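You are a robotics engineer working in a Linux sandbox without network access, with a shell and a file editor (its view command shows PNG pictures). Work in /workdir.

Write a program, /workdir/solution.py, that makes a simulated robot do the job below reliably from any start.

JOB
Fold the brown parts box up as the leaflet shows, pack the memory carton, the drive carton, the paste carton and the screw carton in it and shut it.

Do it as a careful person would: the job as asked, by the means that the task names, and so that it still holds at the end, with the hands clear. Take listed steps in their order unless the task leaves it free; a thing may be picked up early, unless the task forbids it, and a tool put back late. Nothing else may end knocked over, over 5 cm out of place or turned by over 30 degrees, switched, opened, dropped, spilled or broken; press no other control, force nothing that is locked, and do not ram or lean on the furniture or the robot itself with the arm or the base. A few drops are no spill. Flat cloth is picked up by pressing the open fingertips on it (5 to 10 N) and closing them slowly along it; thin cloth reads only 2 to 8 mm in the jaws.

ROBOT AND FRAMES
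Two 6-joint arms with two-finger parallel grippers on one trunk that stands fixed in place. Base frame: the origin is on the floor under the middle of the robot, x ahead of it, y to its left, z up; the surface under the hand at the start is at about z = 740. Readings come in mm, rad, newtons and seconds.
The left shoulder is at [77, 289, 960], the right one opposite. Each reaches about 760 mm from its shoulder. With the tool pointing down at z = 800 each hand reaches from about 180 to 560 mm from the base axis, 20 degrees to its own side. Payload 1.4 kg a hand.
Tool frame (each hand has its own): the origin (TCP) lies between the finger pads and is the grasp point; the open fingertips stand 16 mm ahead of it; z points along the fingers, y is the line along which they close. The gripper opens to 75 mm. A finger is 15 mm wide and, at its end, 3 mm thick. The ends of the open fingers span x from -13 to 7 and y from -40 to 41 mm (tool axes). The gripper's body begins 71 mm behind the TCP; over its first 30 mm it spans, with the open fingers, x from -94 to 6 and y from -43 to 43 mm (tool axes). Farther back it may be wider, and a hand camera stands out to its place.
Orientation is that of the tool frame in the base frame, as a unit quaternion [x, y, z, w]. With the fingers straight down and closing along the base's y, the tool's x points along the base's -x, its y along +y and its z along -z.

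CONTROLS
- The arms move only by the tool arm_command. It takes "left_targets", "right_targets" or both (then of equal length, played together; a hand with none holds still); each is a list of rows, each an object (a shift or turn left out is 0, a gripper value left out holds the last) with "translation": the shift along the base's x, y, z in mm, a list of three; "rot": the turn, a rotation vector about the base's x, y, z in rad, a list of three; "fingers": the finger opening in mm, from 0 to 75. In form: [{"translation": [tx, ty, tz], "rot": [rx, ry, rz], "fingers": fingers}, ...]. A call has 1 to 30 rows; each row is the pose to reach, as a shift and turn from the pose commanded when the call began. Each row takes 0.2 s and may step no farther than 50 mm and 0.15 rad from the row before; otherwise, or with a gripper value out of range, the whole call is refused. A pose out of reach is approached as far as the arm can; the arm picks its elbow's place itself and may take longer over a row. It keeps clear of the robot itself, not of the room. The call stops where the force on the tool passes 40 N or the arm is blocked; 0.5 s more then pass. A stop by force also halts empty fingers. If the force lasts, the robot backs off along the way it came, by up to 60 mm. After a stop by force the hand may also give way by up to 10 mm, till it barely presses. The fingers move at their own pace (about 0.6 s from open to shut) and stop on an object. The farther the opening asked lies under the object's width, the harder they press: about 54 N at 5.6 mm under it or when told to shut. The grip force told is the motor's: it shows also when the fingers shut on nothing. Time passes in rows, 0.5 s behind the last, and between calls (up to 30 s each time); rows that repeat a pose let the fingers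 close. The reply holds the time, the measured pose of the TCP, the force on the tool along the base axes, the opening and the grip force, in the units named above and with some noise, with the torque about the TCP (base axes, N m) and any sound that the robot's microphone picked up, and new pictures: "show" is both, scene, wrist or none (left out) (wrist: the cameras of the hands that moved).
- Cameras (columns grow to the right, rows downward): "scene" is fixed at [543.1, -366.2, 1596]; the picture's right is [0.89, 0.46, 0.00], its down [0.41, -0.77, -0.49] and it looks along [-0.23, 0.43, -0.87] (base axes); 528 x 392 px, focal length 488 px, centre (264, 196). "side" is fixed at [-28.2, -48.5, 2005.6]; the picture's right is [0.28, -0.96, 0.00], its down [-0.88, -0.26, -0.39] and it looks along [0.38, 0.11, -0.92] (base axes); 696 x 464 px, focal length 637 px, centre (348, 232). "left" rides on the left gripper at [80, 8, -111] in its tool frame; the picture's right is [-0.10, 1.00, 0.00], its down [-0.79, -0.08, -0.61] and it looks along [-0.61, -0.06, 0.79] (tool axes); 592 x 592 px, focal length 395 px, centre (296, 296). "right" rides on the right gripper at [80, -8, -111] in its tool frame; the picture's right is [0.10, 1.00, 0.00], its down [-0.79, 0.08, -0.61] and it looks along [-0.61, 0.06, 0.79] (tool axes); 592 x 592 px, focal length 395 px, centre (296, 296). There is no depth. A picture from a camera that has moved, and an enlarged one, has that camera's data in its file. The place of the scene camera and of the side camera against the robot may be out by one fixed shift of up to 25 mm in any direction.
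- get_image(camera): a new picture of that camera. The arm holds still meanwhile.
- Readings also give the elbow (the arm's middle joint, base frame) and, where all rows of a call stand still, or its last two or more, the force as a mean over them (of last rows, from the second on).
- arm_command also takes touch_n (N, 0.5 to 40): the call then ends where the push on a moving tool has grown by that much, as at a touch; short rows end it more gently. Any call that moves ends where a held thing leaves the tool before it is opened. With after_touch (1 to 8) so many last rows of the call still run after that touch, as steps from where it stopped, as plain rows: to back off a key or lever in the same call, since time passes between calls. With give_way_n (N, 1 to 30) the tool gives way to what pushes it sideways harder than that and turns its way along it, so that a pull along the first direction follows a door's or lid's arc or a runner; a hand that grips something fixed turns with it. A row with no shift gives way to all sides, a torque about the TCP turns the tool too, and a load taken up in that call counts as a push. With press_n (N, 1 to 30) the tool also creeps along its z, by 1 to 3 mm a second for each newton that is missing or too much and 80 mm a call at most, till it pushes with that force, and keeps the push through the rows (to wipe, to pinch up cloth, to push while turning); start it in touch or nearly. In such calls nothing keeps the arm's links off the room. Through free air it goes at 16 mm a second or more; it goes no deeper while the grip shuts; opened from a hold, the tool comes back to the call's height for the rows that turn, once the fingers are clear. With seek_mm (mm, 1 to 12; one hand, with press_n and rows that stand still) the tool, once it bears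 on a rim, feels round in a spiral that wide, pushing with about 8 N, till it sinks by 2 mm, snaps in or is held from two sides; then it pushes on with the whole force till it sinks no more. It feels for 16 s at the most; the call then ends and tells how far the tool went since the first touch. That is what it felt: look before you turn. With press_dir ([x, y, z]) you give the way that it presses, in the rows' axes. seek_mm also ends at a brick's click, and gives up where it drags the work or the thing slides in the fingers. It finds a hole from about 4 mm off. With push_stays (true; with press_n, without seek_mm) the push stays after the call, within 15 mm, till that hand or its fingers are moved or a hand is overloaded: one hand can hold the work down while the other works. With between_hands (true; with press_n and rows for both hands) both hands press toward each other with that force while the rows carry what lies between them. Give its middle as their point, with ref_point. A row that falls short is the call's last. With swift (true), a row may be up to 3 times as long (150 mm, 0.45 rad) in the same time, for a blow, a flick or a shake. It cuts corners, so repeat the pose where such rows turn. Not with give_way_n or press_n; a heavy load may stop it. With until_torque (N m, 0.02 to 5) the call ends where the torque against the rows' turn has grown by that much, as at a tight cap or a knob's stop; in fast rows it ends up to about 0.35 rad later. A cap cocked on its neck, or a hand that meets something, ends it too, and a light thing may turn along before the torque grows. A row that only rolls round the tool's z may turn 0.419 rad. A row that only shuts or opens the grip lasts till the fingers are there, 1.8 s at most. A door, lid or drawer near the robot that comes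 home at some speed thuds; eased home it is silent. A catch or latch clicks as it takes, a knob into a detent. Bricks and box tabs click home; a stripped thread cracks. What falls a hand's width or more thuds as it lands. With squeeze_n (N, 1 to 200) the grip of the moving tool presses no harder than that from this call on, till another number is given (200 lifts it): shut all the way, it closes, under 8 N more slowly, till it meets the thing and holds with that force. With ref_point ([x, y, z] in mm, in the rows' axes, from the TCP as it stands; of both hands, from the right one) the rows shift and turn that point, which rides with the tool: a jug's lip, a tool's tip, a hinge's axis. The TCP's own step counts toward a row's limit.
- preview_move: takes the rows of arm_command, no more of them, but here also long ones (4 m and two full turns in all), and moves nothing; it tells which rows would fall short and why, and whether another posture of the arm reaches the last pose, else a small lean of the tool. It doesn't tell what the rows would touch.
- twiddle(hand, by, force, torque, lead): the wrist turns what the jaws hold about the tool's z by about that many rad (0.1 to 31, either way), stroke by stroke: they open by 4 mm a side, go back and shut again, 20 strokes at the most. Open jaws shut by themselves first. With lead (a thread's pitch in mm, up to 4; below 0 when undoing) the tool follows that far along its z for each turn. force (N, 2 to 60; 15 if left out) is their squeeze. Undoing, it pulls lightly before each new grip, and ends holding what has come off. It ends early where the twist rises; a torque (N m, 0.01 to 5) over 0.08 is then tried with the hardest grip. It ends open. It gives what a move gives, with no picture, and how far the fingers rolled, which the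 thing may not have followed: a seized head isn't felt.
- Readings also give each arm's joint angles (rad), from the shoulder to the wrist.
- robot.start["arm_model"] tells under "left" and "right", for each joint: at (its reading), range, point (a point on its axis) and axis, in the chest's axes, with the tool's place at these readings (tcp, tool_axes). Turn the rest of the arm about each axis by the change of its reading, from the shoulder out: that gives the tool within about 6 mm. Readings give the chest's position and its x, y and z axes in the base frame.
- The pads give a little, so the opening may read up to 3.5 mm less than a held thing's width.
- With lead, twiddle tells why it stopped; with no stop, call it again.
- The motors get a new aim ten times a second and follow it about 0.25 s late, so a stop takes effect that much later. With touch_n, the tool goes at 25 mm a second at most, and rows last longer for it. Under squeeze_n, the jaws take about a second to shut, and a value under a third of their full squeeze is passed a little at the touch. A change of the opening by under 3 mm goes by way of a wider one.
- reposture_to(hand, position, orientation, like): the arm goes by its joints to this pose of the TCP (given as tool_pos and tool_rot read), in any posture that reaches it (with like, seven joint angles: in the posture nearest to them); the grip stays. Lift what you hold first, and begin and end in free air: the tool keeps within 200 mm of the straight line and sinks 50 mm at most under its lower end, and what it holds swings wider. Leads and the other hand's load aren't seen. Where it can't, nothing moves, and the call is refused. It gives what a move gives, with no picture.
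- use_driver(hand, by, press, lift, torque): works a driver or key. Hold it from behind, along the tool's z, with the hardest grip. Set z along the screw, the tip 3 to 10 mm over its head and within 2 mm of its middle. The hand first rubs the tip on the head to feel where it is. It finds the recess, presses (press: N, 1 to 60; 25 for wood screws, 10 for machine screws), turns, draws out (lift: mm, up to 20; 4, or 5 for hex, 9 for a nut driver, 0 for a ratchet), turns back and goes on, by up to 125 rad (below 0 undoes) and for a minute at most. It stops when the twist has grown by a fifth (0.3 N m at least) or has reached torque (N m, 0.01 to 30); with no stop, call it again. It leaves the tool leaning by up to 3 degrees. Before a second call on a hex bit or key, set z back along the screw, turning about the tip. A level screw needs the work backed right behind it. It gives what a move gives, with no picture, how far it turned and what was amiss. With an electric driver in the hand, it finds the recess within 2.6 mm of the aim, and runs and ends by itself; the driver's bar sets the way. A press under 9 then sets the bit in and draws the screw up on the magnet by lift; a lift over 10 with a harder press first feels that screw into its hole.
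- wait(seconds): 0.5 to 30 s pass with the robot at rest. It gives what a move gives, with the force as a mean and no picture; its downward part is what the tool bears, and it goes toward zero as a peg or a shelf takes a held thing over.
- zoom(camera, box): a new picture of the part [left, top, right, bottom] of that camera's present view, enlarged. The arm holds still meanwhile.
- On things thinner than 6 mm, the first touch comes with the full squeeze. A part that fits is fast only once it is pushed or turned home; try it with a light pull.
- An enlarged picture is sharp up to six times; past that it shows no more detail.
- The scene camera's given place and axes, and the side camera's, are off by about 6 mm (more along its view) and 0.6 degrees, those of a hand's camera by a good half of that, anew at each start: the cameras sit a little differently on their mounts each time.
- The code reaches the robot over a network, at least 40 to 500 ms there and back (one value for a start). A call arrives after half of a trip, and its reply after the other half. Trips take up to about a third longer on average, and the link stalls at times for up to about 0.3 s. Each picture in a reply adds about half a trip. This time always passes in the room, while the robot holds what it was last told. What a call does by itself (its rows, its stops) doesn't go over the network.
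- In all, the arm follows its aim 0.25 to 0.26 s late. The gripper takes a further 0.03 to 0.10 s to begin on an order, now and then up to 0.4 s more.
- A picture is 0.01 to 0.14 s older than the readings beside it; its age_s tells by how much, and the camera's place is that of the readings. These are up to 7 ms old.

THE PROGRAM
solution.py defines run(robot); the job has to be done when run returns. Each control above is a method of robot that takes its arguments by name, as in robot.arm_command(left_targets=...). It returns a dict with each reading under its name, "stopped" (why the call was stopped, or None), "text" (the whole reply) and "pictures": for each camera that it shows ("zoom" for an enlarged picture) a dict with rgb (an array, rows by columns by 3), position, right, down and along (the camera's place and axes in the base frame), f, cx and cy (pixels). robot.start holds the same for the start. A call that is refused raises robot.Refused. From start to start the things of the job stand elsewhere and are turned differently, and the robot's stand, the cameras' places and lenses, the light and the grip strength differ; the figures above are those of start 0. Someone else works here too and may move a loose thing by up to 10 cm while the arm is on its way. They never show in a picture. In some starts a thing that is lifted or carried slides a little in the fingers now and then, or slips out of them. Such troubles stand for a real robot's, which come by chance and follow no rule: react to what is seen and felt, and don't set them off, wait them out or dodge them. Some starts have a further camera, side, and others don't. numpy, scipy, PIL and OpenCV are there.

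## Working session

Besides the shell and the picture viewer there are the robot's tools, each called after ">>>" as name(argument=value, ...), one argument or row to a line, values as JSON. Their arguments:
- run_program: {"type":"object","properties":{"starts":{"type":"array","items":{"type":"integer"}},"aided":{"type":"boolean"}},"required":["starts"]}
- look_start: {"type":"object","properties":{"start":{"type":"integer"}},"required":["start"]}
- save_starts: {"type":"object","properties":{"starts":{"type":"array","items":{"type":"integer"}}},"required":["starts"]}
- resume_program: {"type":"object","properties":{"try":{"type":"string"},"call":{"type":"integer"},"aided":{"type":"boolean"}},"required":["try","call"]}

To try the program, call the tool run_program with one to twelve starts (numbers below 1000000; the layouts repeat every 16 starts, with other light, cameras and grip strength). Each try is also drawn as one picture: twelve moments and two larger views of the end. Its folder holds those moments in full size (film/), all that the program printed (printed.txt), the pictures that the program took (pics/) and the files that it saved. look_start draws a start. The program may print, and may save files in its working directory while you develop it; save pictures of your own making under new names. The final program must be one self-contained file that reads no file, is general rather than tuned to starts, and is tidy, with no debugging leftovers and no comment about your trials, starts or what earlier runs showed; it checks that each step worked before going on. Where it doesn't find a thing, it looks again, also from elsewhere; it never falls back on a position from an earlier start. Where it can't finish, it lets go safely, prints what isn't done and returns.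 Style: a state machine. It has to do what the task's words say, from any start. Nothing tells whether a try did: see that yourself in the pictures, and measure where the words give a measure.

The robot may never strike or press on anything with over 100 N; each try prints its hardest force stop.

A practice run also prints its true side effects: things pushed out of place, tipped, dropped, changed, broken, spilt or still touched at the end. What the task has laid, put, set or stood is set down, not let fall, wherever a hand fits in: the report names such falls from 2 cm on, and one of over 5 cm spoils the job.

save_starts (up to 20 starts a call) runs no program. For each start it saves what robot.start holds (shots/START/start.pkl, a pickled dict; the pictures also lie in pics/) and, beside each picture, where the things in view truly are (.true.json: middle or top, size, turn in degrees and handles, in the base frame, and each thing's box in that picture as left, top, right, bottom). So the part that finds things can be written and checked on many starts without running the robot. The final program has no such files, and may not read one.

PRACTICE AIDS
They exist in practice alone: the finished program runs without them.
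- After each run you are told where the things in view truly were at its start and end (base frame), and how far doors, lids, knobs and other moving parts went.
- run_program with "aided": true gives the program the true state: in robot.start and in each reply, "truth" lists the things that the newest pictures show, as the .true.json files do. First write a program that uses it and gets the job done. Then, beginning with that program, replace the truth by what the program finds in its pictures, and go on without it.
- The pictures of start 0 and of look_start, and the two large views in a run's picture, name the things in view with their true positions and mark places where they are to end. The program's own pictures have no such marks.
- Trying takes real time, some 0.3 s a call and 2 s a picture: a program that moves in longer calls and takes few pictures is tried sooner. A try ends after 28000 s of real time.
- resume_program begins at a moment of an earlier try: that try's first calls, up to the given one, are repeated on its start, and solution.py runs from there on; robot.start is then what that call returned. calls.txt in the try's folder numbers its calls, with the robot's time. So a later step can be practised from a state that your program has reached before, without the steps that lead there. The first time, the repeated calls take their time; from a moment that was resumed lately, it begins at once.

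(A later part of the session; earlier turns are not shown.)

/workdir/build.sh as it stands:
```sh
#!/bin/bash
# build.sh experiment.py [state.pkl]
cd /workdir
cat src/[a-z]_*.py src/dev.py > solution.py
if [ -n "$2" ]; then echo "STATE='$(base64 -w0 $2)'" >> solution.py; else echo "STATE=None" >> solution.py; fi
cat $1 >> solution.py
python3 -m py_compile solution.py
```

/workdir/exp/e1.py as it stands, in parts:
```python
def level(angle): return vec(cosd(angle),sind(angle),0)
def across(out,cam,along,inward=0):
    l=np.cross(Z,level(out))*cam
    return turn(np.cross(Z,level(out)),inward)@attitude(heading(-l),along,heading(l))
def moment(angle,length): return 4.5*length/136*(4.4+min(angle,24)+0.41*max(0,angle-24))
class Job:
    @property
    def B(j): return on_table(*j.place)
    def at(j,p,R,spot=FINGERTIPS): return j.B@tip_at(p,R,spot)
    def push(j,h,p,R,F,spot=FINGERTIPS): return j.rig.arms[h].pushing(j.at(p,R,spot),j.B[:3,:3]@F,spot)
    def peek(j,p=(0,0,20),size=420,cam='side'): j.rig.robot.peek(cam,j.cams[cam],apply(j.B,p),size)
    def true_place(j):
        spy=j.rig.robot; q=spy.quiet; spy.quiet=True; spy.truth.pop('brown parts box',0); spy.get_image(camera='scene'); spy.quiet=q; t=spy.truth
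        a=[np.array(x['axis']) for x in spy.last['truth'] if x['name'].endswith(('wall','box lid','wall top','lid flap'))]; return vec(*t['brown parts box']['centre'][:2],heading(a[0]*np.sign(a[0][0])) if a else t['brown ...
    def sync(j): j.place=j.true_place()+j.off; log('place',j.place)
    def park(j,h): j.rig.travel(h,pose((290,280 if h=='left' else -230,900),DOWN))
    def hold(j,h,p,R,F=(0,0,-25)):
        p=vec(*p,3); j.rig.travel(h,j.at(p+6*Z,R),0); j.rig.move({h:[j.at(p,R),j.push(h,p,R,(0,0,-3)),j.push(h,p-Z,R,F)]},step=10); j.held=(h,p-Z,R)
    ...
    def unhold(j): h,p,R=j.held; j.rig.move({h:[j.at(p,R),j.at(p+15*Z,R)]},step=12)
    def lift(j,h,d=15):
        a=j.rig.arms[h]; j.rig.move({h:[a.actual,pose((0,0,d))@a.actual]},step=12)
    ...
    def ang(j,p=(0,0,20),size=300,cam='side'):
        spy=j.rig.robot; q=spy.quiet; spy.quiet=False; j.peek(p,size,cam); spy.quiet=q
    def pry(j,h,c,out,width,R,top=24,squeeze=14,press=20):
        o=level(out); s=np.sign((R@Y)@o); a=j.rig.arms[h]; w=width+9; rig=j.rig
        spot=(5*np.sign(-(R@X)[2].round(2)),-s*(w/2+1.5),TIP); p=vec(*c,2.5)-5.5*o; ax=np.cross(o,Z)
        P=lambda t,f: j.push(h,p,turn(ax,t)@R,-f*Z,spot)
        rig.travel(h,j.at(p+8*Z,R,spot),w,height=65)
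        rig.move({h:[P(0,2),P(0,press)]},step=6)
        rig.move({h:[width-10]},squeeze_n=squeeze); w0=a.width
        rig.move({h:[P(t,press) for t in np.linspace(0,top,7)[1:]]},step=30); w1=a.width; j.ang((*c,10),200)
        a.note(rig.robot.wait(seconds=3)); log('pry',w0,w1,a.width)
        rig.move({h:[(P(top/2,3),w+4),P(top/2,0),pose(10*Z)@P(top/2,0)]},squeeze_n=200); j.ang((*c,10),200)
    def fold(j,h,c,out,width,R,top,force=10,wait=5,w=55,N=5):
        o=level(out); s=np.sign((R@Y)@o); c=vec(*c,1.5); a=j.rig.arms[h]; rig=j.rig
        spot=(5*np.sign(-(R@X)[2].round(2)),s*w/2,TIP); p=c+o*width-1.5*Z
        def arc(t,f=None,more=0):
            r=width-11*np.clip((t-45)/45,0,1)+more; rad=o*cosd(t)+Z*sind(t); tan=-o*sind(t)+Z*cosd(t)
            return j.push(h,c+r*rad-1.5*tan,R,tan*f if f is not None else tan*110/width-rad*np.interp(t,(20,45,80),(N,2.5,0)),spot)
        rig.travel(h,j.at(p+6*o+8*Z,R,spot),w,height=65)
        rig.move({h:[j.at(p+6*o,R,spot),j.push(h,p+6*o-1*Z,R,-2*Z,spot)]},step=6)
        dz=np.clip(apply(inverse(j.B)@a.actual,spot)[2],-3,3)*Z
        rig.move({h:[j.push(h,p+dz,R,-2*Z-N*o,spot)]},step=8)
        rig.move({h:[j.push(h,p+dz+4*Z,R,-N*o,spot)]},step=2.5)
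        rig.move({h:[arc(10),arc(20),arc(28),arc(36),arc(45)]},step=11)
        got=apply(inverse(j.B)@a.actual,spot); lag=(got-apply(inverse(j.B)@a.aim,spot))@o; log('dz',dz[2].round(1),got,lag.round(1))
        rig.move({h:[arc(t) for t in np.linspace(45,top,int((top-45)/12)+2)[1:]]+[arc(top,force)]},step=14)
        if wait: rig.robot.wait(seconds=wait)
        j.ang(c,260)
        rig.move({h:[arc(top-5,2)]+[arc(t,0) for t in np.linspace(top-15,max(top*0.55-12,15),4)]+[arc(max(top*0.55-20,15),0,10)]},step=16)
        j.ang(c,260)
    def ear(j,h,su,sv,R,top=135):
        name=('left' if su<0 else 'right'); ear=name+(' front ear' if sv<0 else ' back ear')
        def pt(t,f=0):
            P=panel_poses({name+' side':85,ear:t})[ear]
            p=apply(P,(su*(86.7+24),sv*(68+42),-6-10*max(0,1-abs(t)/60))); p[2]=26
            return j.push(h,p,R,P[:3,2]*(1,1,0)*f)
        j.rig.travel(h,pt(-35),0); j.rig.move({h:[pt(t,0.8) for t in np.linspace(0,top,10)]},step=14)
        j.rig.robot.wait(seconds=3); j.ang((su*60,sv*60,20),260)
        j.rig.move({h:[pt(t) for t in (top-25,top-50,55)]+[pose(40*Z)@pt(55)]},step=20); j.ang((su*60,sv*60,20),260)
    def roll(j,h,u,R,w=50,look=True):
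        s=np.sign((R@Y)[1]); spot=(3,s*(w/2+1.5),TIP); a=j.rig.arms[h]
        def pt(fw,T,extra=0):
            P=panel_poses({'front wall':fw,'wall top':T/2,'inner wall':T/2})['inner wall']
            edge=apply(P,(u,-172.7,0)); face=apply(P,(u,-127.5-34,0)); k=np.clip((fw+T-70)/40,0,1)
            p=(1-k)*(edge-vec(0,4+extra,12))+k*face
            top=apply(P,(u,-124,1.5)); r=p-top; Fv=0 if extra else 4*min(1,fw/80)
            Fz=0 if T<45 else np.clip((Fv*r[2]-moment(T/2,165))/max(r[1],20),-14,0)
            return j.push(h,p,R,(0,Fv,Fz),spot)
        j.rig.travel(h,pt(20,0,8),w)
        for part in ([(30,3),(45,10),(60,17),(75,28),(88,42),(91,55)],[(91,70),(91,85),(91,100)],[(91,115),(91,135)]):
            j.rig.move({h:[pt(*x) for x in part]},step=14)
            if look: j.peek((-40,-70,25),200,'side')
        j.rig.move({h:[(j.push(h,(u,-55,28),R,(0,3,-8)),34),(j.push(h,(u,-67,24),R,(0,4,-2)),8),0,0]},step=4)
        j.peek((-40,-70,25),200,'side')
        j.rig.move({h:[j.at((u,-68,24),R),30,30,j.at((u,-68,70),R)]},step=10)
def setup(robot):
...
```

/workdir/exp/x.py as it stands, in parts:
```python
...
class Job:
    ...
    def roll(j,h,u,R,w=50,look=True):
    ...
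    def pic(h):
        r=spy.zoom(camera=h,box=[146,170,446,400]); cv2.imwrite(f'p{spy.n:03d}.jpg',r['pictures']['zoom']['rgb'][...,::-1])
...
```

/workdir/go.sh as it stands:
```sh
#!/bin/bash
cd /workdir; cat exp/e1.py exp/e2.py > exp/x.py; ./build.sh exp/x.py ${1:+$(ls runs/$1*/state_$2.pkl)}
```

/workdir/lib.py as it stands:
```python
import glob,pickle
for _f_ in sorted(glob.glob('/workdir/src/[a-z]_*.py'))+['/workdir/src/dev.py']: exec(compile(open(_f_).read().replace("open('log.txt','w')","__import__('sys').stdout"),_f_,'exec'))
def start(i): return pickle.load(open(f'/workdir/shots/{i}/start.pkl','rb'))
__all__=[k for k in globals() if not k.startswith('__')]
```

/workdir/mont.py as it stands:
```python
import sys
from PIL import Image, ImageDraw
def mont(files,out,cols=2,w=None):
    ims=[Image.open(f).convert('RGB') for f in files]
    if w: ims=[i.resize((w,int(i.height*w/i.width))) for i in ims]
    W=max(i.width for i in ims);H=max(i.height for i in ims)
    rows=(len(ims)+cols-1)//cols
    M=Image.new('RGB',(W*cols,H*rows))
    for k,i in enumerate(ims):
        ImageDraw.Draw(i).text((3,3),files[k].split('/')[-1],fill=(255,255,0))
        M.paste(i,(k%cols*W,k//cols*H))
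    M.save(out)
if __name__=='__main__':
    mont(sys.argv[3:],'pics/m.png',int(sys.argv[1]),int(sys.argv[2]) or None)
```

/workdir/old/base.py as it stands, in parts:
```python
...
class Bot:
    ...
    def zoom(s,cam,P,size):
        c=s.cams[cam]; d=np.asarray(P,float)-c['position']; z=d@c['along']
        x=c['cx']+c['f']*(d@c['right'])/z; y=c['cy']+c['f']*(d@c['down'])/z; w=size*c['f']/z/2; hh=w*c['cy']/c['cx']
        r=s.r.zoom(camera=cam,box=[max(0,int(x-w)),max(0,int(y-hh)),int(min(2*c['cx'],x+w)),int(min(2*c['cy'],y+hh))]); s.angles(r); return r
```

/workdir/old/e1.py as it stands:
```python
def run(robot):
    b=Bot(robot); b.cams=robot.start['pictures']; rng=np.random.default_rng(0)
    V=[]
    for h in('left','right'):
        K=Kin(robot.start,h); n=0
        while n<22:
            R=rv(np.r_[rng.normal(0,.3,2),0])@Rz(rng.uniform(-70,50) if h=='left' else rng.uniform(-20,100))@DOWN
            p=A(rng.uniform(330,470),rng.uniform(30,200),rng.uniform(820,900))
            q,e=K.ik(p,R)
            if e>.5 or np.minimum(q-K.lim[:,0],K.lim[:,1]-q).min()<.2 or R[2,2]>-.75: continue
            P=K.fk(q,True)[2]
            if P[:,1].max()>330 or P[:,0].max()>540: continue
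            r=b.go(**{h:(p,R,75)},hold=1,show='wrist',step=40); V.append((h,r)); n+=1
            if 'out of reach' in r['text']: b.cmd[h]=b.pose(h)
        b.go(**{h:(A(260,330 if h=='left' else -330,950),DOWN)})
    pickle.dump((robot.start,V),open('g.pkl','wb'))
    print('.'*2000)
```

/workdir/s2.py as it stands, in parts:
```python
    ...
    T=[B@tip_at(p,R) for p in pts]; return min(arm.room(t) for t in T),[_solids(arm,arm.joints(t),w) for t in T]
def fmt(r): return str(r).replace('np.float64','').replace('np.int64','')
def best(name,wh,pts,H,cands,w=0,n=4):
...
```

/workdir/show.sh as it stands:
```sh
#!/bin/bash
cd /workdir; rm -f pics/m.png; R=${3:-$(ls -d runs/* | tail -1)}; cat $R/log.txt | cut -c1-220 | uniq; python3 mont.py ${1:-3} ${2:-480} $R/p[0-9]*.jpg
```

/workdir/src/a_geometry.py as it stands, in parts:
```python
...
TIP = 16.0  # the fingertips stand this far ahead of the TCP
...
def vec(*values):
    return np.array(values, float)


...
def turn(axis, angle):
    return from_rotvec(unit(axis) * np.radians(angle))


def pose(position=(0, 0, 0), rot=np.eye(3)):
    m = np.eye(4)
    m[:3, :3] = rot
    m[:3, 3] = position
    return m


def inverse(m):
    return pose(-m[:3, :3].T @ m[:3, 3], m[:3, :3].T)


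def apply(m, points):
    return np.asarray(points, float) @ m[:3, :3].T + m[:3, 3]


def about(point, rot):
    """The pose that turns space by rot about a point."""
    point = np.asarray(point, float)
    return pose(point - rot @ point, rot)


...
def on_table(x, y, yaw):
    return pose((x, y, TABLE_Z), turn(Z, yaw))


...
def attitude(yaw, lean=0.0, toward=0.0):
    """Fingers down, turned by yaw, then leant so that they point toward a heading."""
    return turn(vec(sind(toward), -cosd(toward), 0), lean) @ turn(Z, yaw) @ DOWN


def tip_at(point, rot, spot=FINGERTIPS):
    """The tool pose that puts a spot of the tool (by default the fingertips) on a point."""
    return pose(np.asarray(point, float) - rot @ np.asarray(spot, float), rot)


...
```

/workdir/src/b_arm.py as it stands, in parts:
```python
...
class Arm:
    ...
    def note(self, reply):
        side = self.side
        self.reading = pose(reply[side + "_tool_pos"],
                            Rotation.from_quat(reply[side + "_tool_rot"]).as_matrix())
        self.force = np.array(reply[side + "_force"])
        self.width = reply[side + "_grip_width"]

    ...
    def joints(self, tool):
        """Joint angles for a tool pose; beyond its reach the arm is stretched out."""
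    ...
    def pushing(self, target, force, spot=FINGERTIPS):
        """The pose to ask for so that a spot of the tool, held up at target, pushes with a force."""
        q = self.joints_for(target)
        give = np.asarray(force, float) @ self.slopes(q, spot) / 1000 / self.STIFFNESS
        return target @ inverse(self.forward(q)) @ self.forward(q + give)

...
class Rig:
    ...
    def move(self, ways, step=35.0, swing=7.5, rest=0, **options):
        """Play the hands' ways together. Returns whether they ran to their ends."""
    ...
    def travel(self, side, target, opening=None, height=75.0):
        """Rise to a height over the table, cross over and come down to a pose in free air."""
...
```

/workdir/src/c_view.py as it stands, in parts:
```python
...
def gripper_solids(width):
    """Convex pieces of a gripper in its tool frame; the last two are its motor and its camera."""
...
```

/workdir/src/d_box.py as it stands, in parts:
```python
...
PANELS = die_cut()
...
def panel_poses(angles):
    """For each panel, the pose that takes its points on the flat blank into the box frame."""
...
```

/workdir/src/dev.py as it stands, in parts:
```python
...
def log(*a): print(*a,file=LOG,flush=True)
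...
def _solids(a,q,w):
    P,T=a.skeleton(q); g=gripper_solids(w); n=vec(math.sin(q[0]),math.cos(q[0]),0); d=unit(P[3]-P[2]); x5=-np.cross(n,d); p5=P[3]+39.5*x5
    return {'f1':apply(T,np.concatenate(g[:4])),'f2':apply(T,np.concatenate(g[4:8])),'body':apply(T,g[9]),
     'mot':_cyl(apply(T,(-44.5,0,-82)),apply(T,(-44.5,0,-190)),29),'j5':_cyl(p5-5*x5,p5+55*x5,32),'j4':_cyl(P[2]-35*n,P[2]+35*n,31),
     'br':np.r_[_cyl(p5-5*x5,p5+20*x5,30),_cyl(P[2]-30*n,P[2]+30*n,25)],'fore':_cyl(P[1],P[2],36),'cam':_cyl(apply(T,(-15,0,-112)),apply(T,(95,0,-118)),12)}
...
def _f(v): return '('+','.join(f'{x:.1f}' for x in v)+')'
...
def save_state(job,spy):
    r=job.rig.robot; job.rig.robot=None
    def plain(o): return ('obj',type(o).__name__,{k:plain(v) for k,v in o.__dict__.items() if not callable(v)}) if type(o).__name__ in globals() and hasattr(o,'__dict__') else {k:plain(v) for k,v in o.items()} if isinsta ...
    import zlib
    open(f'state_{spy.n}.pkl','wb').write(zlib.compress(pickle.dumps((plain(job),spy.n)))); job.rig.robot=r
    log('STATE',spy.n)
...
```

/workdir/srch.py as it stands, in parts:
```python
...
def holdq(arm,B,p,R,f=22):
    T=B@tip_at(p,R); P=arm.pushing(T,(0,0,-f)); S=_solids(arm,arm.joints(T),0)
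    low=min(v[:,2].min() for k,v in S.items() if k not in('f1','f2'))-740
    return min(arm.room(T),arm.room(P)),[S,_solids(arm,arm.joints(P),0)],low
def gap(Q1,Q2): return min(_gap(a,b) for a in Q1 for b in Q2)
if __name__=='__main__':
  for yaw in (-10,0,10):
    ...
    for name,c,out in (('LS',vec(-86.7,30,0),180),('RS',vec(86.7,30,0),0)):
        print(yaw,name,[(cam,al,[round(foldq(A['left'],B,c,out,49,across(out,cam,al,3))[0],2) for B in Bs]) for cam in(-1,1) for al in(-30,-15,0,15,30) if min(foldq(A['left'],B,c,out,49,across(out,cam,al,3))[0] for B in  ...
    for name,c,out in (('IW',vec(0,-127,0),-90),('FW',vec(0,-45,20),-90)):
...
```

```bash
cd /workdir && ./show.sh 4 400
```

```text
 #61 106s l tip(111.4,46.3,2.8) lag(-18,-10,21) F(-8,1,23) g56.5
 #62 T (432,163,742,3,0)
 #63 108s l tip(120.1,46.0,1.4) lag(-10,-10,19) F(-3,0,22) g38.0
 #64 T RB=2 (433,163,742,3,0)
 #65 111s l tip(126.6,45.2,20.0) lag(44,-15,26) F(2,-1,12) g36.4
 #67 T (431,164,741,3,0)
 #69 T (427,163,741,3,0)
 #71 125s l tip(-114.7,32.0,1.6) lag(7,11,9) F(3,-3,29) g57.6
 #72 T (427,163,742,3,0)
 #73 127s l tip(-124.4,31.8,0.6) lag(-2,10,9) F(2,-2,29) g36.2
 #74 T (427,164,742,3,0)
 #75 129s l tip(-109.1,24.7,9.4) lag(-28,13,18) F(-8,2,10) g35.6
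 #77 T (437,161,741,3,0)
 #79 T (441,162,741,3,0)
 #81 139s l tip(-109.3,184.0,0.1) lag(9,8,7) F(2,-3,23) g49.9
 #82 T (441,162,741,3,0)
 #83 145s l tip(-112.2,184.1,-0.4) lag(6,8,7) F(0,-3,24) g41.8
 #84 T (440,162,742,3,0)
 #85 148s l tip(-99.1,180.9,7.6) lag(-27,6,15) F(-6,-0,13) g27.8
 #87 T (440,162,742,3,0)
 #89 T (441,162,742,3,0)
 #91 159s l tip(103.6,183.2,4.3) lag(-23,8,24) F(-4,-2,26) g49.4
 #92 T (441,162,742,3,0)
 #93 162s l tip(113.1,183.4,2.7) lag(-14,8,21) F(-5,-2,23) g29.8
 #94 T (441,162,742,3,0)
 #95 164s l tip(115.0,184.0,13.8) lag(36,8,17) F(-1,-2,13) g28.0
 #97 T (441,162,742,3,0)
 #99 T (436,161,742,5,0)
```

View /workdir/pics/m.png

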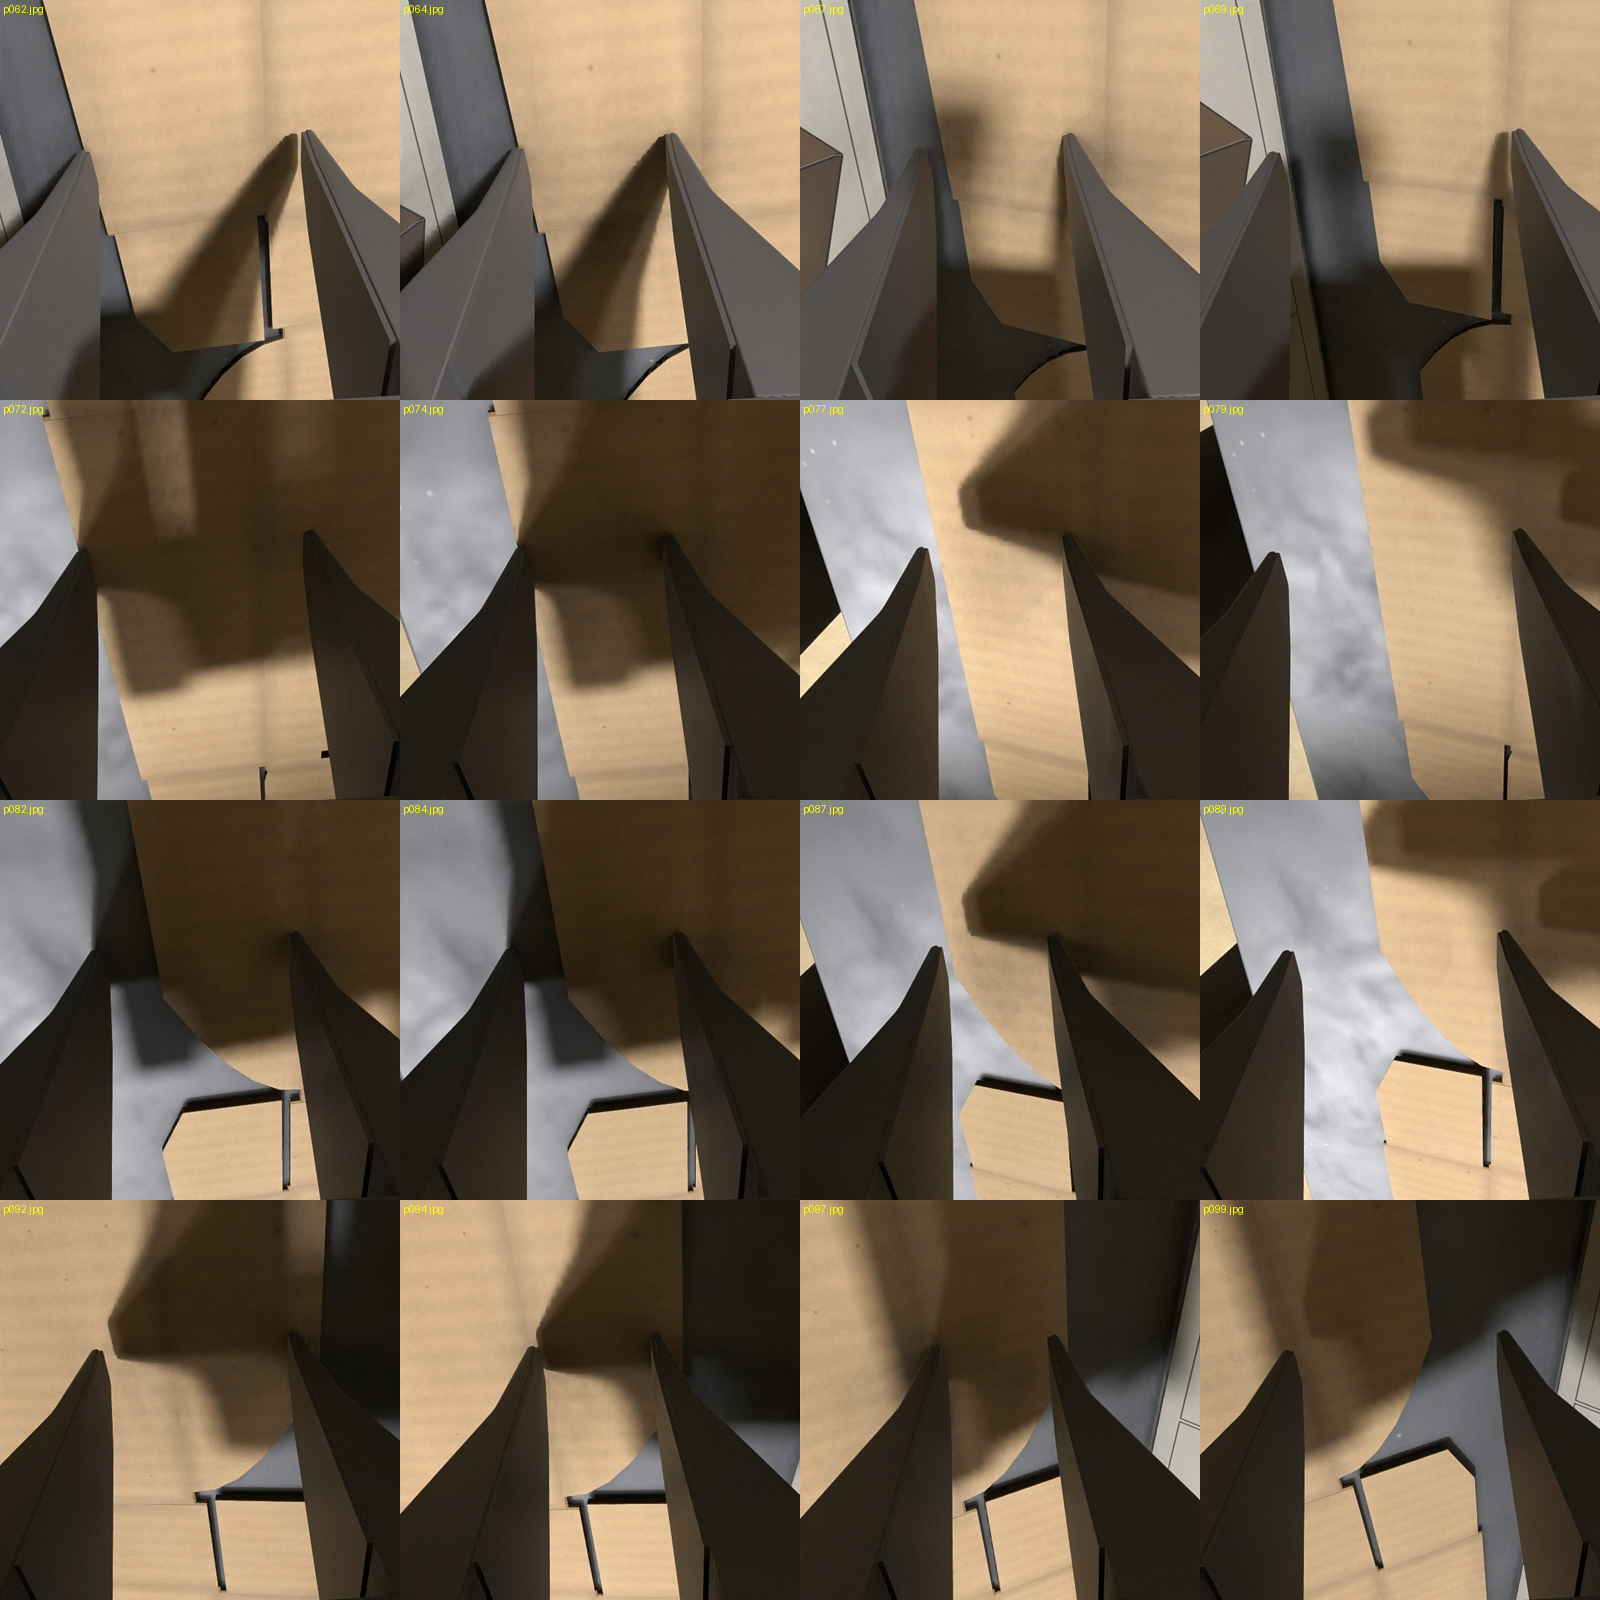

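```bash
cd /workdir && python3 - <<'EOF'
s=open('exp/e1.py').read()
a=s.index("    def pry("); b=s.index("    def fold(")
new='''    def pic(j,h):
        spy=j.rig.robot; q=spy.quiet; spy.quiet=False; r=spy.zoom(camera=h,box=[146,170,446,400]); cv2.imwrite(f'p{spy.n:03d}.jpg',r['pictures']['zoom']['rgb'][...,::-1]); spy.quiet=q
    def pry(j,h,c,out,width,cam,along=0,drop=2.5,top=26,squeeze=14,press=25):
        o=level(out); a=j.rig.arms[h]; w=width+8; rig=j.rig; ax=np.cross(o,Z)
        R=across(out,cam,along,np.degrees(drop/w)); s=np.sign((R@Y)@o); sx=5*np.sign(-(R@X)[2].round(2))
        inner=(sx,-s*(w/2+1.5),TIP); p=vec(*c,2.5)-6*o
        def tips(): return [_f(apply(inverse(j.B)@a.actual,(sx,k*s*a.width/2,TIP))) for k in(-1,1)]
        rig.travel(h,j.at(p+8*Z,R,inner),w,height=40)
        rig.move({h:[j.push(h,p,R,-f*Z,inner) for f in(2,press)]},step=6); log('down',*tips(),a.force)
        rig.move({h:[width-8]},squeeze_n=squeeze); log('shut',*tips(),a.width)
        if a.width>width-3:
            inner=(sx,-s*(a.width/2+3),TIP); T=a.actual; P=apply(T,inner); ax=j.B[:3,:3]@ax
            rig.move({h:[a.pushing(about(P,turn(ax,t))@T,-press*Z,inner) for t in np.linspace(0,top,9)[1:]]},step=30); log('up',*tips(),a.width,a.force)
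            a.note(rig.robot.wait(seconds=3)); log('held',a.width); j.pic(h)
        rig.move({h:[w+4]},squeeze_n=200); j.lift(h); j.pic(h)
'''
open('exp/e1.py','w').write(s[:a]+new+s[b:])
EOF
cat > exp/e2.py <<'EOF'
def run(robot):
    j,spy=setup(robot); rig=j.rig; spy.quiet=True
    for a in rig.arms.values(): a.errors[8]+=2
    for args in (((86.7,45),0,48.8,-1),((-86.7,30),180,48.8,-1),((-81.5,190),180,41,-1),((81.5,190),0,41,1),((0,-120.5),-90,52.2,-1,20)):
        try: j.pry('left',*args)
        except Trouble as e: log(e)
        j.park('left'); j.sync()
    save_state(j,spy)
EOF
./go.sh 024_start4 59
```

```text
(no output)
```

>>> resume_program(
  try="024_start4",
  call=59,
  aided=true,
)

```text
start 4: the program ran to its end; ended at 194 s after 43 calls; force stops 0; side effects: none; picture: runs/044_start4/film.png
truly, at the start (base frame, mm): brown parts box middle [432.0, 163.0, 741.0], turned 3.0 degrees; memory carton middle [314.0, -54.0, 749.0], turned 180.0 degrees; brown parts box inside top [432.0, 165.0, 743.0], turned 3.0 degrees; drive carton middle [576.0, -72.0, 749.0], turned 109.0 degrees; paste carton middle [497.0, -112.0, 750.0], turned -138.0 degrees; screw carton middle [299.0, -158.0, 750.0], turned -164.0 degrees; yellow tray middle [355.0, -280.0, 752.0], turned -90.0 degrees; brown parts box left front ear middle [326.0, 60.0, 741.0], turned to -0.0 degrees (shut 90.0, open 0.0); brown parts box left side middle [321.0, 158.0, 741.0], turned to 0.0 degrees (shut 90.0, open 0.0); brown parts box inner wall middle [439.0, 12.0, 741.0], turned to -0.0 degrees (shut 90.0, open 0.0); cracked fan middle [465.0, -285.0, 747.0], turned -82.0 degrees; brown parts box wall top middle [438.0, 39.0, 741.0], turned to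 -0.0 degrees (shut 90.0, open 0.0); thumb screw middle [333.0, -390.0, 789.0], turned -90.0 degrees; brown parts box left back ear middle [317.0, 253.0, 741.0], turned to 0.0 degrees (shut 90.0, open 0.0); brown parts box front wall middle [437.0, 67.0, 741.0], turned to -0.0 degrees (shut 90.0, open 0.0); thumb screw middle [417.0, -390.0, 789.0], turned -90.0 degrees
truly, at the end (base frame, mm): brown parts box middle [431.0, 163.0, 742.0], turned 3.0 degrees; memory carton middle [314.0, -54.0, 749.0], turned 180.0 degrees; brown parts box inside top [431.0, 164.0, 743.0], turned 3.0 degrees; drive carton middle [576.0, -72.0, 749.0], turned 109.0 degrees; paste carton middle [497.0, -112.0, 750.0], turned -138.0 degrees; screw carton middle [299.0, -158.0, 750.0], turned -164.0 degrees; brown parts box left back ear middle [316.0, 252.0, 745.0], turned to 0.1 degrees (shut 90.0, open 0.0); yellow tray middle [355.0, -280.0, 752.0], turned -90.0 degrees; brown parts box left lid wing middle [321.0, 347.0, 745.0], turned to 11.9 degrees (shut 90.0, open 0.0); thumb screw middle [333.0, -390.0, 789.0], turned -90.0 degrees; brown parts box left side middle [321.0, 157.0, 745.0], turned to 7.3 degrees (shut 90.0, open 0.0); brown parts box back wall middle [426.0, 259.0, 742.0], turned to -0.1 degrees (shut 90.0, open 0.0); brown parts box lid middle [421.0, 350.0, 742.0], turned to 0.0 degrees (shut 90.0, open 0.0); thumb screw middle [417.0, -390.0, 789.0], turned -90.0 degrees; cracked fan middle [465.0, -285.0, 747.0], turned -82.0 degrees; black fan middle [375.0, -434.0, 775.0], turned -90.0 degrees
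truly, parts that move: brown parts box left front ear turns from 90 (shut) to 0 (open) degrees: -0 at the start, -0 to -0 on the way, 0 at the end; brown parts box left side turns from 90 (shut) to 0 (open) degrees: 0 at the start, 0 to 27.7 on the way, 7.3 at the end; brown parts box inner wall turns from 90 (shut) to 0 (open) degrees: -0 at the start, -0 to -0 on the way, -0 at the end; brown parts box wall top turns from 90 (shut) to 0 (open) degrees: -0 at the start, -0 to 0.2 on the way, 0.2 at the end; brown parts box left back ear turns from 90 (shut) to 0 (open) degrees: 0 at the start, 0 to 0.2 on the way, 0.1 at the end; brown parts box front wall turns from 90 (shut) to 0 (open) degrees: -0 at the start, -0 to 0.2 on the way, 0.2 at the end; brown parts box left lid wing turns from 90 (shut) to 0 (open) degrees: 0 at the start, 0 to 30 on the way, 11.9 at the end; brown parts box back wall turns from 90 (shut) to 0 (open) degrees: 0 at the start, -0.2 to 0.3 on the way, -0.1 at the end
```

```bash
cd /workdir && ./show.sh 5 300
```

```text
down (83.4,46.9,2.3) (138.7,46.2,-0.1) [-8.   0.8 25. ]
shut (96.2,46.6,0.8) (138.6,46.1,0.1) 42.4
 #65 T (432,163,741,3,0)
place [434.4 170.1   2.4]
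down (-86.8,29.9,0.9) (-143.1,29.7,-0.2) [-3.3  0.3 27.2]
shut (-86.8,30.4,0.9) (-137.7,30.3,-0.7) 50.9
up (-85.5,27.9,2.4) (-129.9,28.0,21.9) 48.6 [-4.6  1.5 20.6]
held 40.3
 #73 T LS=7 (432,163,741,3,0)
 #76 T LS=7 (432,163,741,3,0)
place [434.4 170.1   1.8]
down (-81.1,189.0,0.9) (-130.2,189.0,-0.8) [-2.  -0.6 25.2]
shut (-82.0,190.1,1.2) (-127.4,190.0,-0.7) 45.4
up (-78.3,188.7,1.7) (-118.7,188.8,18.8) 43.8 [-1.6  0.  28.1]
held 43.7
 #84 T LS=7 LW=30 (432,163,742,3,0)
 #87 T LS=7 LW=12 (432,163,742,3,0)
place [434.4 170.1   1.8]
down (77.9,188.9,1.4) (125.8,189.1,-1.0) [-1.9 -0.9 24.5]
shut (78.9,189.3,1.3) (125.4,189.5,-0.9) 46.6
up (79.6,191.5,1.8) (114.1,191.9,16.2) 37.4 [ 0.4 -1.1 18.1]
held 37.2
 #95 T LW=12 RW=27 (433,163,742,2,0)
 #98 T LW=12 RW=10 (431,163,742,3,0)
place [433.4 170.1   2.4]
the left hand can't reach [427.  98. 843.]
place [433.4 170.1   2.4]
STATE 102
```

```bash
cd /workdir
cat > s3.py <<'EOF'
from srch import *
from lib import *
def fmt(r): return str(r).replace('np.float64','').replace('np.int64','')
def cloud(w):
    P=[]
    for s in gripper_solids(w):
        for i in range(8):
            for k in range(i):
                if bin(i^k).count('1')==1: P.append(np.linspace(s[i],s[k],int(np.linalg.norm(s[i]-s[k])/3)+2))
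    return np.concatenate(P)
CL=cloud(0)
def inpoly(P,poly):
    poly=np.array(poly,float); ok=np.ones(len(P),bool)
    for a,b in zip(poly,np.roll(poly,-1,0)): ok&=(b[0]-a[0])*(P[:,1]-a[1])-(b[1]-a[1])*(P[:,0]-a[0])>=0
    return ok
def touch(su,sv,t,R,e=42,z=10,side=86):
    n='left' if su<0 else 'right'; ear=n+(' front ear' if sv<0 else ' back ear')
    P=panel_poses({n+' side':side,ear:t})[ear]; p=apply(P,(su*(86.7+z),sv*(68+e),0)); p[2]=z
    L=apply(inverse(P)@tip_at(p,R),CL); L=L[inpoly(L,PANELS[ear][3])]
    c=L[L[:,2]>L[:,2].max()-0.7]; k=c[np.abs(c[:,0]).argmax()]
    return p-P[:3,2]*(1,1,0)*k[2],abs(k[0])-86.7,abs(k[1])-68
if __name__=='__main__':
  Bs=[on_table(x,y,0) for x,y in ((370,150),(440,150))]
  for hand,sv,hh,hp,hR in (('left',1,'right',(-30,-50,3),attitude(20,45,90)),('right',-1,'left',(0,30,3),attitude(-90,35,-90))):
    H=[holdq(A[hh],B,hp,hR,18) for B in Bs]
    for su in (-1,1):
      for angles in ((0,20,40),(0,20,40,90,135)):
        res=[]
        for y in range(-150,181,15):
          for l in (15,25,35):
            for to in range(-180,180,15):
                R=attitude(y,l,to)
                if min(A[hand].room(B@tip_at((su*95,sv*110,10),R)) for B in Bs)<0.15: continue
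                if apply(tip_at((0,0,10),R),CL)[:,2].min()<6: continue
                T=[touch(su,sv,t,R) for t in angles]
                if max(h for _,h,e in T[:2])>20 or min(e for _,h,e in T)<25: continue
                room=min(A[hand].room(B@tip_at(p,R)) for B in Bs for p,_,_ in T)
                if room<0.15: continue
                res.append((min(room,0.4)*100-l*0.5,round(room,2),(y,l,to),T,R))
        res.sort(key=lambda r:-r[0]); print(hand,su,len(angles),len(res))
        for _,room,key,T,R in res[:6]:
            g=min(gap([_solids(A[hand],A[hand].joints(B@tip_at(T[i][0],R)),0) for i in (0,-1)],h[1]) for B,h in zip(Bs,H))
            print('  ',fmt((key,room,g,[(round(h),round(e)) for _,h,e in T])))
EOF
time python3 s3.py
```

```text
left -1 3 29
   ((60, 15, -45), (0.36), (149, 'f1', 'f2'), [(20, 56), (17, 57), (43, 40)])
   ((45, 25, -90), (0.61), (150, 'f1', 'f2'), [(16, 56), (13, 57), (11, 56)])
   ((45, 25, -75), (0.5), (149, 'f1', 'f2'), [(18, 57), (14, 57), (12, 56)])
   ((60, 25, -75), (0.5), (149, 'f1', 'f2'), [(14, 56), (12, 56), (12, 37)])
   ((60, 25, -60), (0.38), (148, 'f1', 'f2'), [(16, 56), (13, 56), (12, 37)])
   ((75, 25, -60), (0.36), (149, 'f1', 'f2'), [(13, 56), (16, 38), (12, 38)])
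left -1 5 16
   ((45, 25, -90), (0.61), (89, 'f1', 'f2'), [(16, 56), (13, 57), (11, 56), (9, 39), (9, 45)])
   ((45, 25, -75), (0.5), (89, 'f1', 'f2'), [(18, 57), (14, 57), (12, 56), (8, 39), (9, 38)])
   ((60, 25, -75), (0.5), (89, 'f1', 'f2'), [(14, 56), (12, 56), (12, 37), (8, 41), (10, 39)])
   ((60, 25, -60), (0.38), (88, 'f1', 'f2'), [(16, 56), (13, 56), (12, 37), (8, 41), (12, 38)])
   ((30, 35, -120), (0.46), (91, 'f1', 'f2'), [(17, 57), (9, 56), (7, 55), (10, 39), (11, 43)])
   ((30, 35, -105), (0.68), (91, 'f1', 'f2'), [(15, 56), (12, 57), (9, 56), (10, 38), (10, 43)])
left 1 3 3
   ((120, 35, -105), (0.23), (162, 'f2', 'f2'), [(12, 57), (10, 57), (11, 37)])
   ((120, 35, -90), (0.21), (161, 'f2', 'f2'), [(10, 56), (8, 57), (13, 39)])
   ((105, 35, -105), (0.18), (162, 'f2', 'f2'), [(10, 56), (16, 40), (11, 38)])
left 1 5 1
   ((105, 35, -105), (0.18), (103, 'f2', 'f2'), [(10, 56), (16, 40), (11, 38), (10, 43), (11, 40)])
right -1 3 47
   ((-45, 25, 75), (0.41), (97, 'body', 'f1'), [(18, 57), (14, 57), (12, 56)])
   ((-45, 25, 90), (0.44), (97, 'body', 'f1'), [(16, 56), (13, 57), (11, 56)])
   ((135, 25, -15), (0.76), (58, 'j5', 'body'), [(14, 44), (13, 45), (45, 35)])
   ((135, 25, 0), (0.72), (63, 'j5', 'body'), [(14, 44), (13, 46), (14, 46)])
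   ((135, 25, 15), (0.69), (73, 'j5', 'body'), [(13, 45), (12, 46), (11, 48)])
   ((135, 25, 30), (0.66), (77, 'body', 'body'), [(13, 45), (12, 47), (11, 48)])
right -1 5 10
   ((-45, 25, 90), (0.42), (38, 'body', 'f1'), [(16, 56), (13, 57), (11, 56), (9, 39), (9, 45)])
   ((-45, 25, 75), (0.39), (38, 'body', 'f1'), [(18, 57), (14, 57), (12, 56), (8, 39), (9, 38)])
   ((-45, 35, 90), (0.41), (52, 'body', 'f1'), [(13, 56), (10, 55), (9, 57), (10, 39), (10, 44)])
   ((-45, 35, 105), (0.46), (50, 'body', 'f1'), [(11, 57), (8, 55), (7, 57), (10, 40), (11, 44)])
   ((-30, 35, 90), (0.67), (49, 'body', 'f1'), [(17, 55), (13, 55), (11, 56), (9, 38), (10, 42)])
   ((-30, 35, 105), (0.72), (45, 'body', 'f1'), [(15, 56), (12, 57), (9, 56), (10, 38), (10, 43)])
right 1 3 0
right 1 5 0
real	0m8.669s
user	0m8.500s
sys	0m0.138s
```

```bash
cd /workdir && python3 - <<'EOF'
s=open('exp/e1.py').read()
a=s.index("    def ear("); b=s.index("    def roll(")
new='''    def ear(j,h,su,sv,R,top=138,z=11,e=42):
        name=('left' if su<0 else 'right'); ear=name+(' front ear' if sv<0 else ' back ear')
        def pt(t,f=0,gap=0):
            P=panel_poses({name+' side':86,ear:t})[ear]; p=apply(P,(su*(86.7+z),sv*(68+e),0)); p[2]=z+np.clip(t-40,0,50)/5
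            L=apply(inverse(P)@tip_at(p,R),CL); L=L[inpoly(L,PANELS[ear][3])]; n=P[:3,2]*(1,1,0)
            return j.push(h,p-n*(L[:,2].max()+gap),R,n*f)
        j.rig.travel(h,pt(-10,0,10),0); j.rig.move({h:[pt(t,1) for t in (0,15,35)]},step=8,rest=4); j.ang((su*60,sv*60,20),260)
        j.rig.move({h:[pt(20)]+[pt(t,0.8) for t in np.linspace(35,top,9)]},step=14)
        j.rig.robot.wait(seconds=3); j.ang((su*60,sv*60,20),260)
        j.rig.move({h:[pt(t) for t in (top-25,top-50,60)]+[pose(40*Z)@pt(60)]},step=20)
'''
s=s[:a]+new+s[b:]
s=s.replace("class Job:",'''def cloud(w):
    return np.concatenate([np.linspace(s[i],s[k],int(np.linalg.norm(s[i]-s[k])/3)+2) for s in gripper_solids(w) for i in range(8) for k in range(i) if bin(i^k).count('1')==1])
CL=cloud(0)
def inpoly(P,poly):
    poly=np.array(poly,float); ok=np.ones(len(P),bool)
    for a,b in zip(poly,np.roll(poly,-1,0)): ok&=(b[0]-a[0])*(P[:,1]-a[1])-(b[1]-a[1])*(P[:,0]-a[0])>=0
    return ok
class Job:''')
open('exp/e1.py','w').write(s)
EOF
cat > exp/e2.py <<'EOF'
def run(robot):
    j,spy=setup(robot); rig=j.rig; spy.quiet=True
    j.hold('right',(-30,-50),attitude(20,45,90),(0,0,-18))
    j.ear('left',-1,1,attitude(60,25,-75))
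    j.ear('left',1,1,attitude(105,35,-105))
    j.park('left'); j.unhold(); j.park('right'); j.sync(); save_state(j,spy)
    j.hold('left',(0,52),attitude(-90,35,-90),(0,-2,-22))
    j.ear('right',-1,-1,attitude(-40,32,90))
    j.ear('right',1,-1,attitude(-60,25,60),e=48)
    j.park('right'); j.sync(); save_state(j,spy)
    j.fold('right',(-15,-71.5),-90,101,across(-90,-1,-35,5.5),70,1,3,N=5)
    j.park('right'); spy.quiet=False; j.peek((0,-60,20),250,'scene'); j.sync(); save_state(j,spy)
EOF
./go.sh 041 144
```

```text
(no output)
```

>>> resume_program(
  try="041_start3",
  call=144,
  aided=true,
)

```text
start 3: the program crashed; ended at 279 s after 9 calls; force stops 0; side effects: parcel is still touched; picture: runs/045_start3/film.png
truly, at the start (base frame, mm): brown parts box middle [459.0, 149.0, 741.0], turned -1.0 degrees; memory carton middle [562.0, -151.0, 749.0], turned 95.0 degrees; brown parts box inside top [459.0, 151.0, 743.0], turned -1.0 degrees; drive carton middle [674.0, -203.0, 749.0], turned 27.0 degrees; paste carton middle [597.0, -272.0, 750.0], turned 3.0 degrees; screw carton middle [416.0, -141.0, 750.0], turned 48.0 degrees; yellow tray middle [455.0, -330.0, 752.0], turned -90.0 degrees; brown parts box left side middle [347.0, 151.0, 741.0], turned to -0.0 degrees (shut 90.0, open 0.0); brown parts box left front ear middle [346.0, 53.0, 741.0], turned to -0.0 degrees (shut 90.0, open 0.0); thumb screw middle [433.0, -440.0, 789.0], turned -90.0 degrees; brown parts box left back ear middle [349.0, 247.0, 741.0], turned to 0.0 degrees (shut 90.0, open 0.0); brown parts box front wall middle [457.0, 53.0, 741.0], turned to -0.0 degrees (shut 90.0, open 0.0); thumb screw middle [517.0, -440.0, 789.0], turned -90.0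 degrees; brown parts box inner wall middle [457.0, -2.0, 741.0], turned to 0.0 degrees (shut 90.0, open 0.0); brown parts box wall top middle [457.0, 25.0, 741.0], turned to -0.0 degrees (shut 90.0, open 0.0); cracked fan middle [565.0, -335.0, 747.0], turned -82.0 degrees
truly, at the end (base frame, mm): brown parts box middle [442.0, 148.0, 741.0], turned 0.0 degrees; memory carton middle [562.0, -151.0, 749.0], turned 95.0 degrees; brown parts box inside top [442.0, 150.0, 743.0], turned 0.0 degrees; drive carton middle [674.0, -203.0, 749.0], turned 27.0 degrees; paste carton middle [597.0, -272.0, 750.0], turned 3.0 degrees; screw carton middle [416.0, -141.0, 750.0], turned 48.0 degrees; brown parts box left back ear middle [379.0, 222.0, 770.0], turned to 79.5 degrees (shut 90.0, open 0.0); brown parts box front wall middle [442.0, 52.0, 742.0], turned to 0.1 degrees (shut 90.0, open 0.0); brown parts box wall top middle [442.0, 24.0, 742.0], turned to 0.1 degrees (shut 90.0, open 0.0); brown parts box left front ear middle [346.0, 52.0, 765.0], turned to -10.7 degrees (shut 90.0, open 0.0); brown parts box back wall middle [443.0, 245.0, 742.0], turned to 0.0 degrees (shut 90.0, open 0.0); brown parts box left side middle [352.0, 149.0, 766.0], turned to 80.3 degrees (shut 90.0, open 0.0); brown parts box inner wall middle [441.0, -3.0, 742.0], turned to -0.0 degrees (shut 90.0, open 0.0); brown parts box left lid wing middle [343.0, 339.0, 741.0], turned to 0.0 degrees (shut 90.0, open 0.0); brown parts box lid middle [443.0, 336.0, 742.0], turned to -0.0 degrees (shut 90.0, open 0.0); brown parts box right front ear middle [533.0, 50.0, 766.0], turned to -1.2 degrees (shut 90.0, open 0.0)
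truly, parts that move: brown parts box left side turns from 90 (shut) to 0 (open) degrees: -0 at the start, -0 to 87.4 on the way, 80.3 at the end; brown parts box left front ear turns from 90 (shut) to 0 (open) degrees: -0 at the start, -10.7 to -0 on the way, -10.7 at the end; brown parts box left back ear turns from 90 (shut) to 0 (open) degrees: 0 at the start, -10.7 to 140.1 on the way, 79.5 at the end; brown parts box front wall turns from 90 (shut) to 0 (open) degrees: -0 at the start, -0 to 0.1 on the way, 0.1 at the end; brown parts box inner wall turns from 90 (shut) to 0 (open) degrees: 0 at the start, 0 to 0 on the way, -0 at the end; brown parts box wall top turns from 90 (shut) to 0 (open) degrees: -0 at the start, -0 to 0.1 on the way, 0.1 at the end; brown parts box left lid wing turns from 90 (shut) to 0 (open) degrees: 0 at the start, 0 to 0 on the way, 0 at the end; brown parts box back wall turns from 90 (shut) to 0 (open) degrees: -0 at the start, -0 to -0 on the way, 0 at the end
Traceback (most recent call last):
  File "solution.py", line 840, in run
    j.ear('left',1,1,attitude(105,35,-105))
    ~~~~~^^^^^^^^^^^^^^^^^^^^^^^^^^^^^^^^^^
  File "solution.py", line 780, in ear
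    j.rig.travel(h,pt(-10,0,10),0); j.rig.move({h:[pt(t,1) for t in (0,15,35)]},step=8,rest=4); j.ang((su*60,sv*60,20),260)
    ~~~~~~~~~~~~^^^^^^^^^^^^^^^^^^
  File "solution.py", line 329, in travel
    if not self.move({side: way}):
           ~~~~~~~~~^^^^^^^^^^^^^
  File "solution.py", line 274, in move
    rows = self.rows(ways, step, swing)
  File "solution.py", line 267, in rows
    raise Trouble(f"the {side} hand can't reach {np.round(target[:3, 3])}")
<run_path>.Trouble: the left hand can't reach [557. 262. 828.]
```

```bash
cd /workdir && ./show.sh 4 400
```

```text
 #149 T LS=87 LF=-11 LB=36 (442,148,741,0,0)
 #152 T LS=80 RS=81 LF=-11 LB=140 (442,148,741,0,0)
```

```bash
cd /workdir && sed -i "s/attitude(105,35,-105))/attitude(75,30,-85),e=48)/" exp/e2.py; ./go.sh 041 144
```

```text
(no output)
```

>>> resume_program(
  try="041_start3",
  call=144,
  aided=true,
)

```text
start 3: the program ran to its end; ended at 361 s after 51 calls; force stops 0; side effects: parcel is still touched; picture: runs/046_start3/film.png
truly, at the start (base frame, mm): brown parts box middle [459.0, 149.0, 741.0], turned -1.0 degrees; memory carton middle [562.0, -151.0, 749.0], turned 95.0 degrees; brown parts box inside top [459.0, 151.0, 743.0], turned -1.0 degrees; drive carton middle [674.0, -203.0, 749.0], turned 27.0 degrees; paste carton middle [597.0, -272.0, 750.0], turned 3.0 degrees; screw carton middle [416.0, -141.0, 750.0], turned 48.0 degrees; yellow tray middle [455.0, -330.0, 752.0], turned -90.0 degrees; brown parts box left side middle [347.0, 151.0, 741.0], turned to -0.0 degrees (shut 90.0, open 0.0); brown parts box left front ear middle [346.0, 53.0, 741.0], turned to -0.0 degrees (shut 90.0, open 0.0); thumb screw middle [433.0, -440.0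, 789.0], turned -90.0 degrees; brown parts box left back ear middle [349.0, 247.0, 741.0], turned to 0.0 degrees (shut 90.0, open 0.0); brown parts box front wall middle [457.0, 53.0, 741.0], turned to -0.0 degrees (shut 90.0, open 0.0); thumb screw middle [517.0, -440.0, 789.0], turned -90.0 degrees; brown parts box inner wall middle [457.0, -2.0, 741.0], turned to 0.0 degrees (shut 90.0, open 0.0); brown parts box wall top middle [457.0, 25.0, 741.0], turned to -0.0 degrees (shut 90.0, open 0.0); cracked fan middle [565.0, -335.0, 747.0], turned -82.0 degrees
truly, at the end (base frame, mm): brown parts box middle [442.0, 148.0, 741.0], turned 0.0 degrees; memory carton middle [562.0, -151.0, 749.0], turned 95.0 degrees; brown parts box inside top [442.0, 149.0, 743.0], turned 0.0 degrees; drive carton middle [674.0, -203.0, 749.0], turned 27.0 degrees; paste carton middle [597.0, -272.0, 750.0], turned 3.0 degrees; screw carton middle [416.0, -141.0, 750.0], turned 48.0 degrees; brown parts box back wall middle [443.0, 244.0, 741.0], turned to 0.3 degrees (shut 90.0, open 0.0); brown parts box right back ear middle [509.0, 222.0, 771.0], turned to 77.5 degrees (shut 90.0, open 0.0); brown parts box left back ear middle [379.0, 222.0, 770.0], turned to 79.2 degrees (shut 90.0, open 0.0); brown parts box right side middle [535.0, 147.0, 765.0], turned to 76.9 degrees (shut 90.0, open 0.0); brown parts box left side middle [352.0, 148.0, 766.0], turned to 79.8 degrees (shut 90.0, open 0.0); brown parts box lid middle [444.0, 335.0, 742.0], turned to -0.3 degrees (shut 90.0, open 0.0); brown parts box right front ear middle [506.0, 72.0, 772.0], turned to 75.5 degrees (shut 90.0, open 0.0); brown parts box left front ear middle [379.0, 72.0, 771.0], turned to 75.2 degrees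 (shut 90.0, open 0.0); brown parts box front wall middle [442.0, 51.0, 742.0], turned to 0.3 degrees (shut 90.0, open 0.0); brown parts box right lid wing middle [544.0, 337.0, 742.0], turned to 0.0 degrees (shut 90.0, open 0.0)
truly, parts that move: brown parts box left side turns from 90 (shut) to 0 (open) degrees: -0 at the start, -0 to 87.3 on the way, 79.8 at the end; brown parts box left front ear turns from 90 (shut) to 0 (open) degrees: -0 at the start, -10.7 to 133 on the way, 75.2 at the end; brown parts box left back ear turns from 90 (shut) to 0 (open) degrees: 0 at the start, -10.7 to 140.1 on the way, 79.2 at the end; brown parts box front wall turns from 90 (shut) to 0 (open) degrees: -0 at the start, -0 to 0.3 on the way, 0.3 at the end; brown parts box inner wall turns from 90 (shut) to 0 (open) degrees: 0 at the start, 0 to 0.1 on the way, 0.1 at the end; brown parts box wall top turns from 90 (shut) to 0 (open) degrees: -0 at the start, -0.1 to 0.1 on the way, -0.1 at the end; brown parts box left lid wing turns from 90 (shut) to 0 (open) degrees: 0 at the start, 0 to 0 on the way, 0 at the end; brown parts box back wall turns from 90 (shut) to 0 (open) degrees: -0 at the start, -0 to 0.3 on the way, 0.3 at the end
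```

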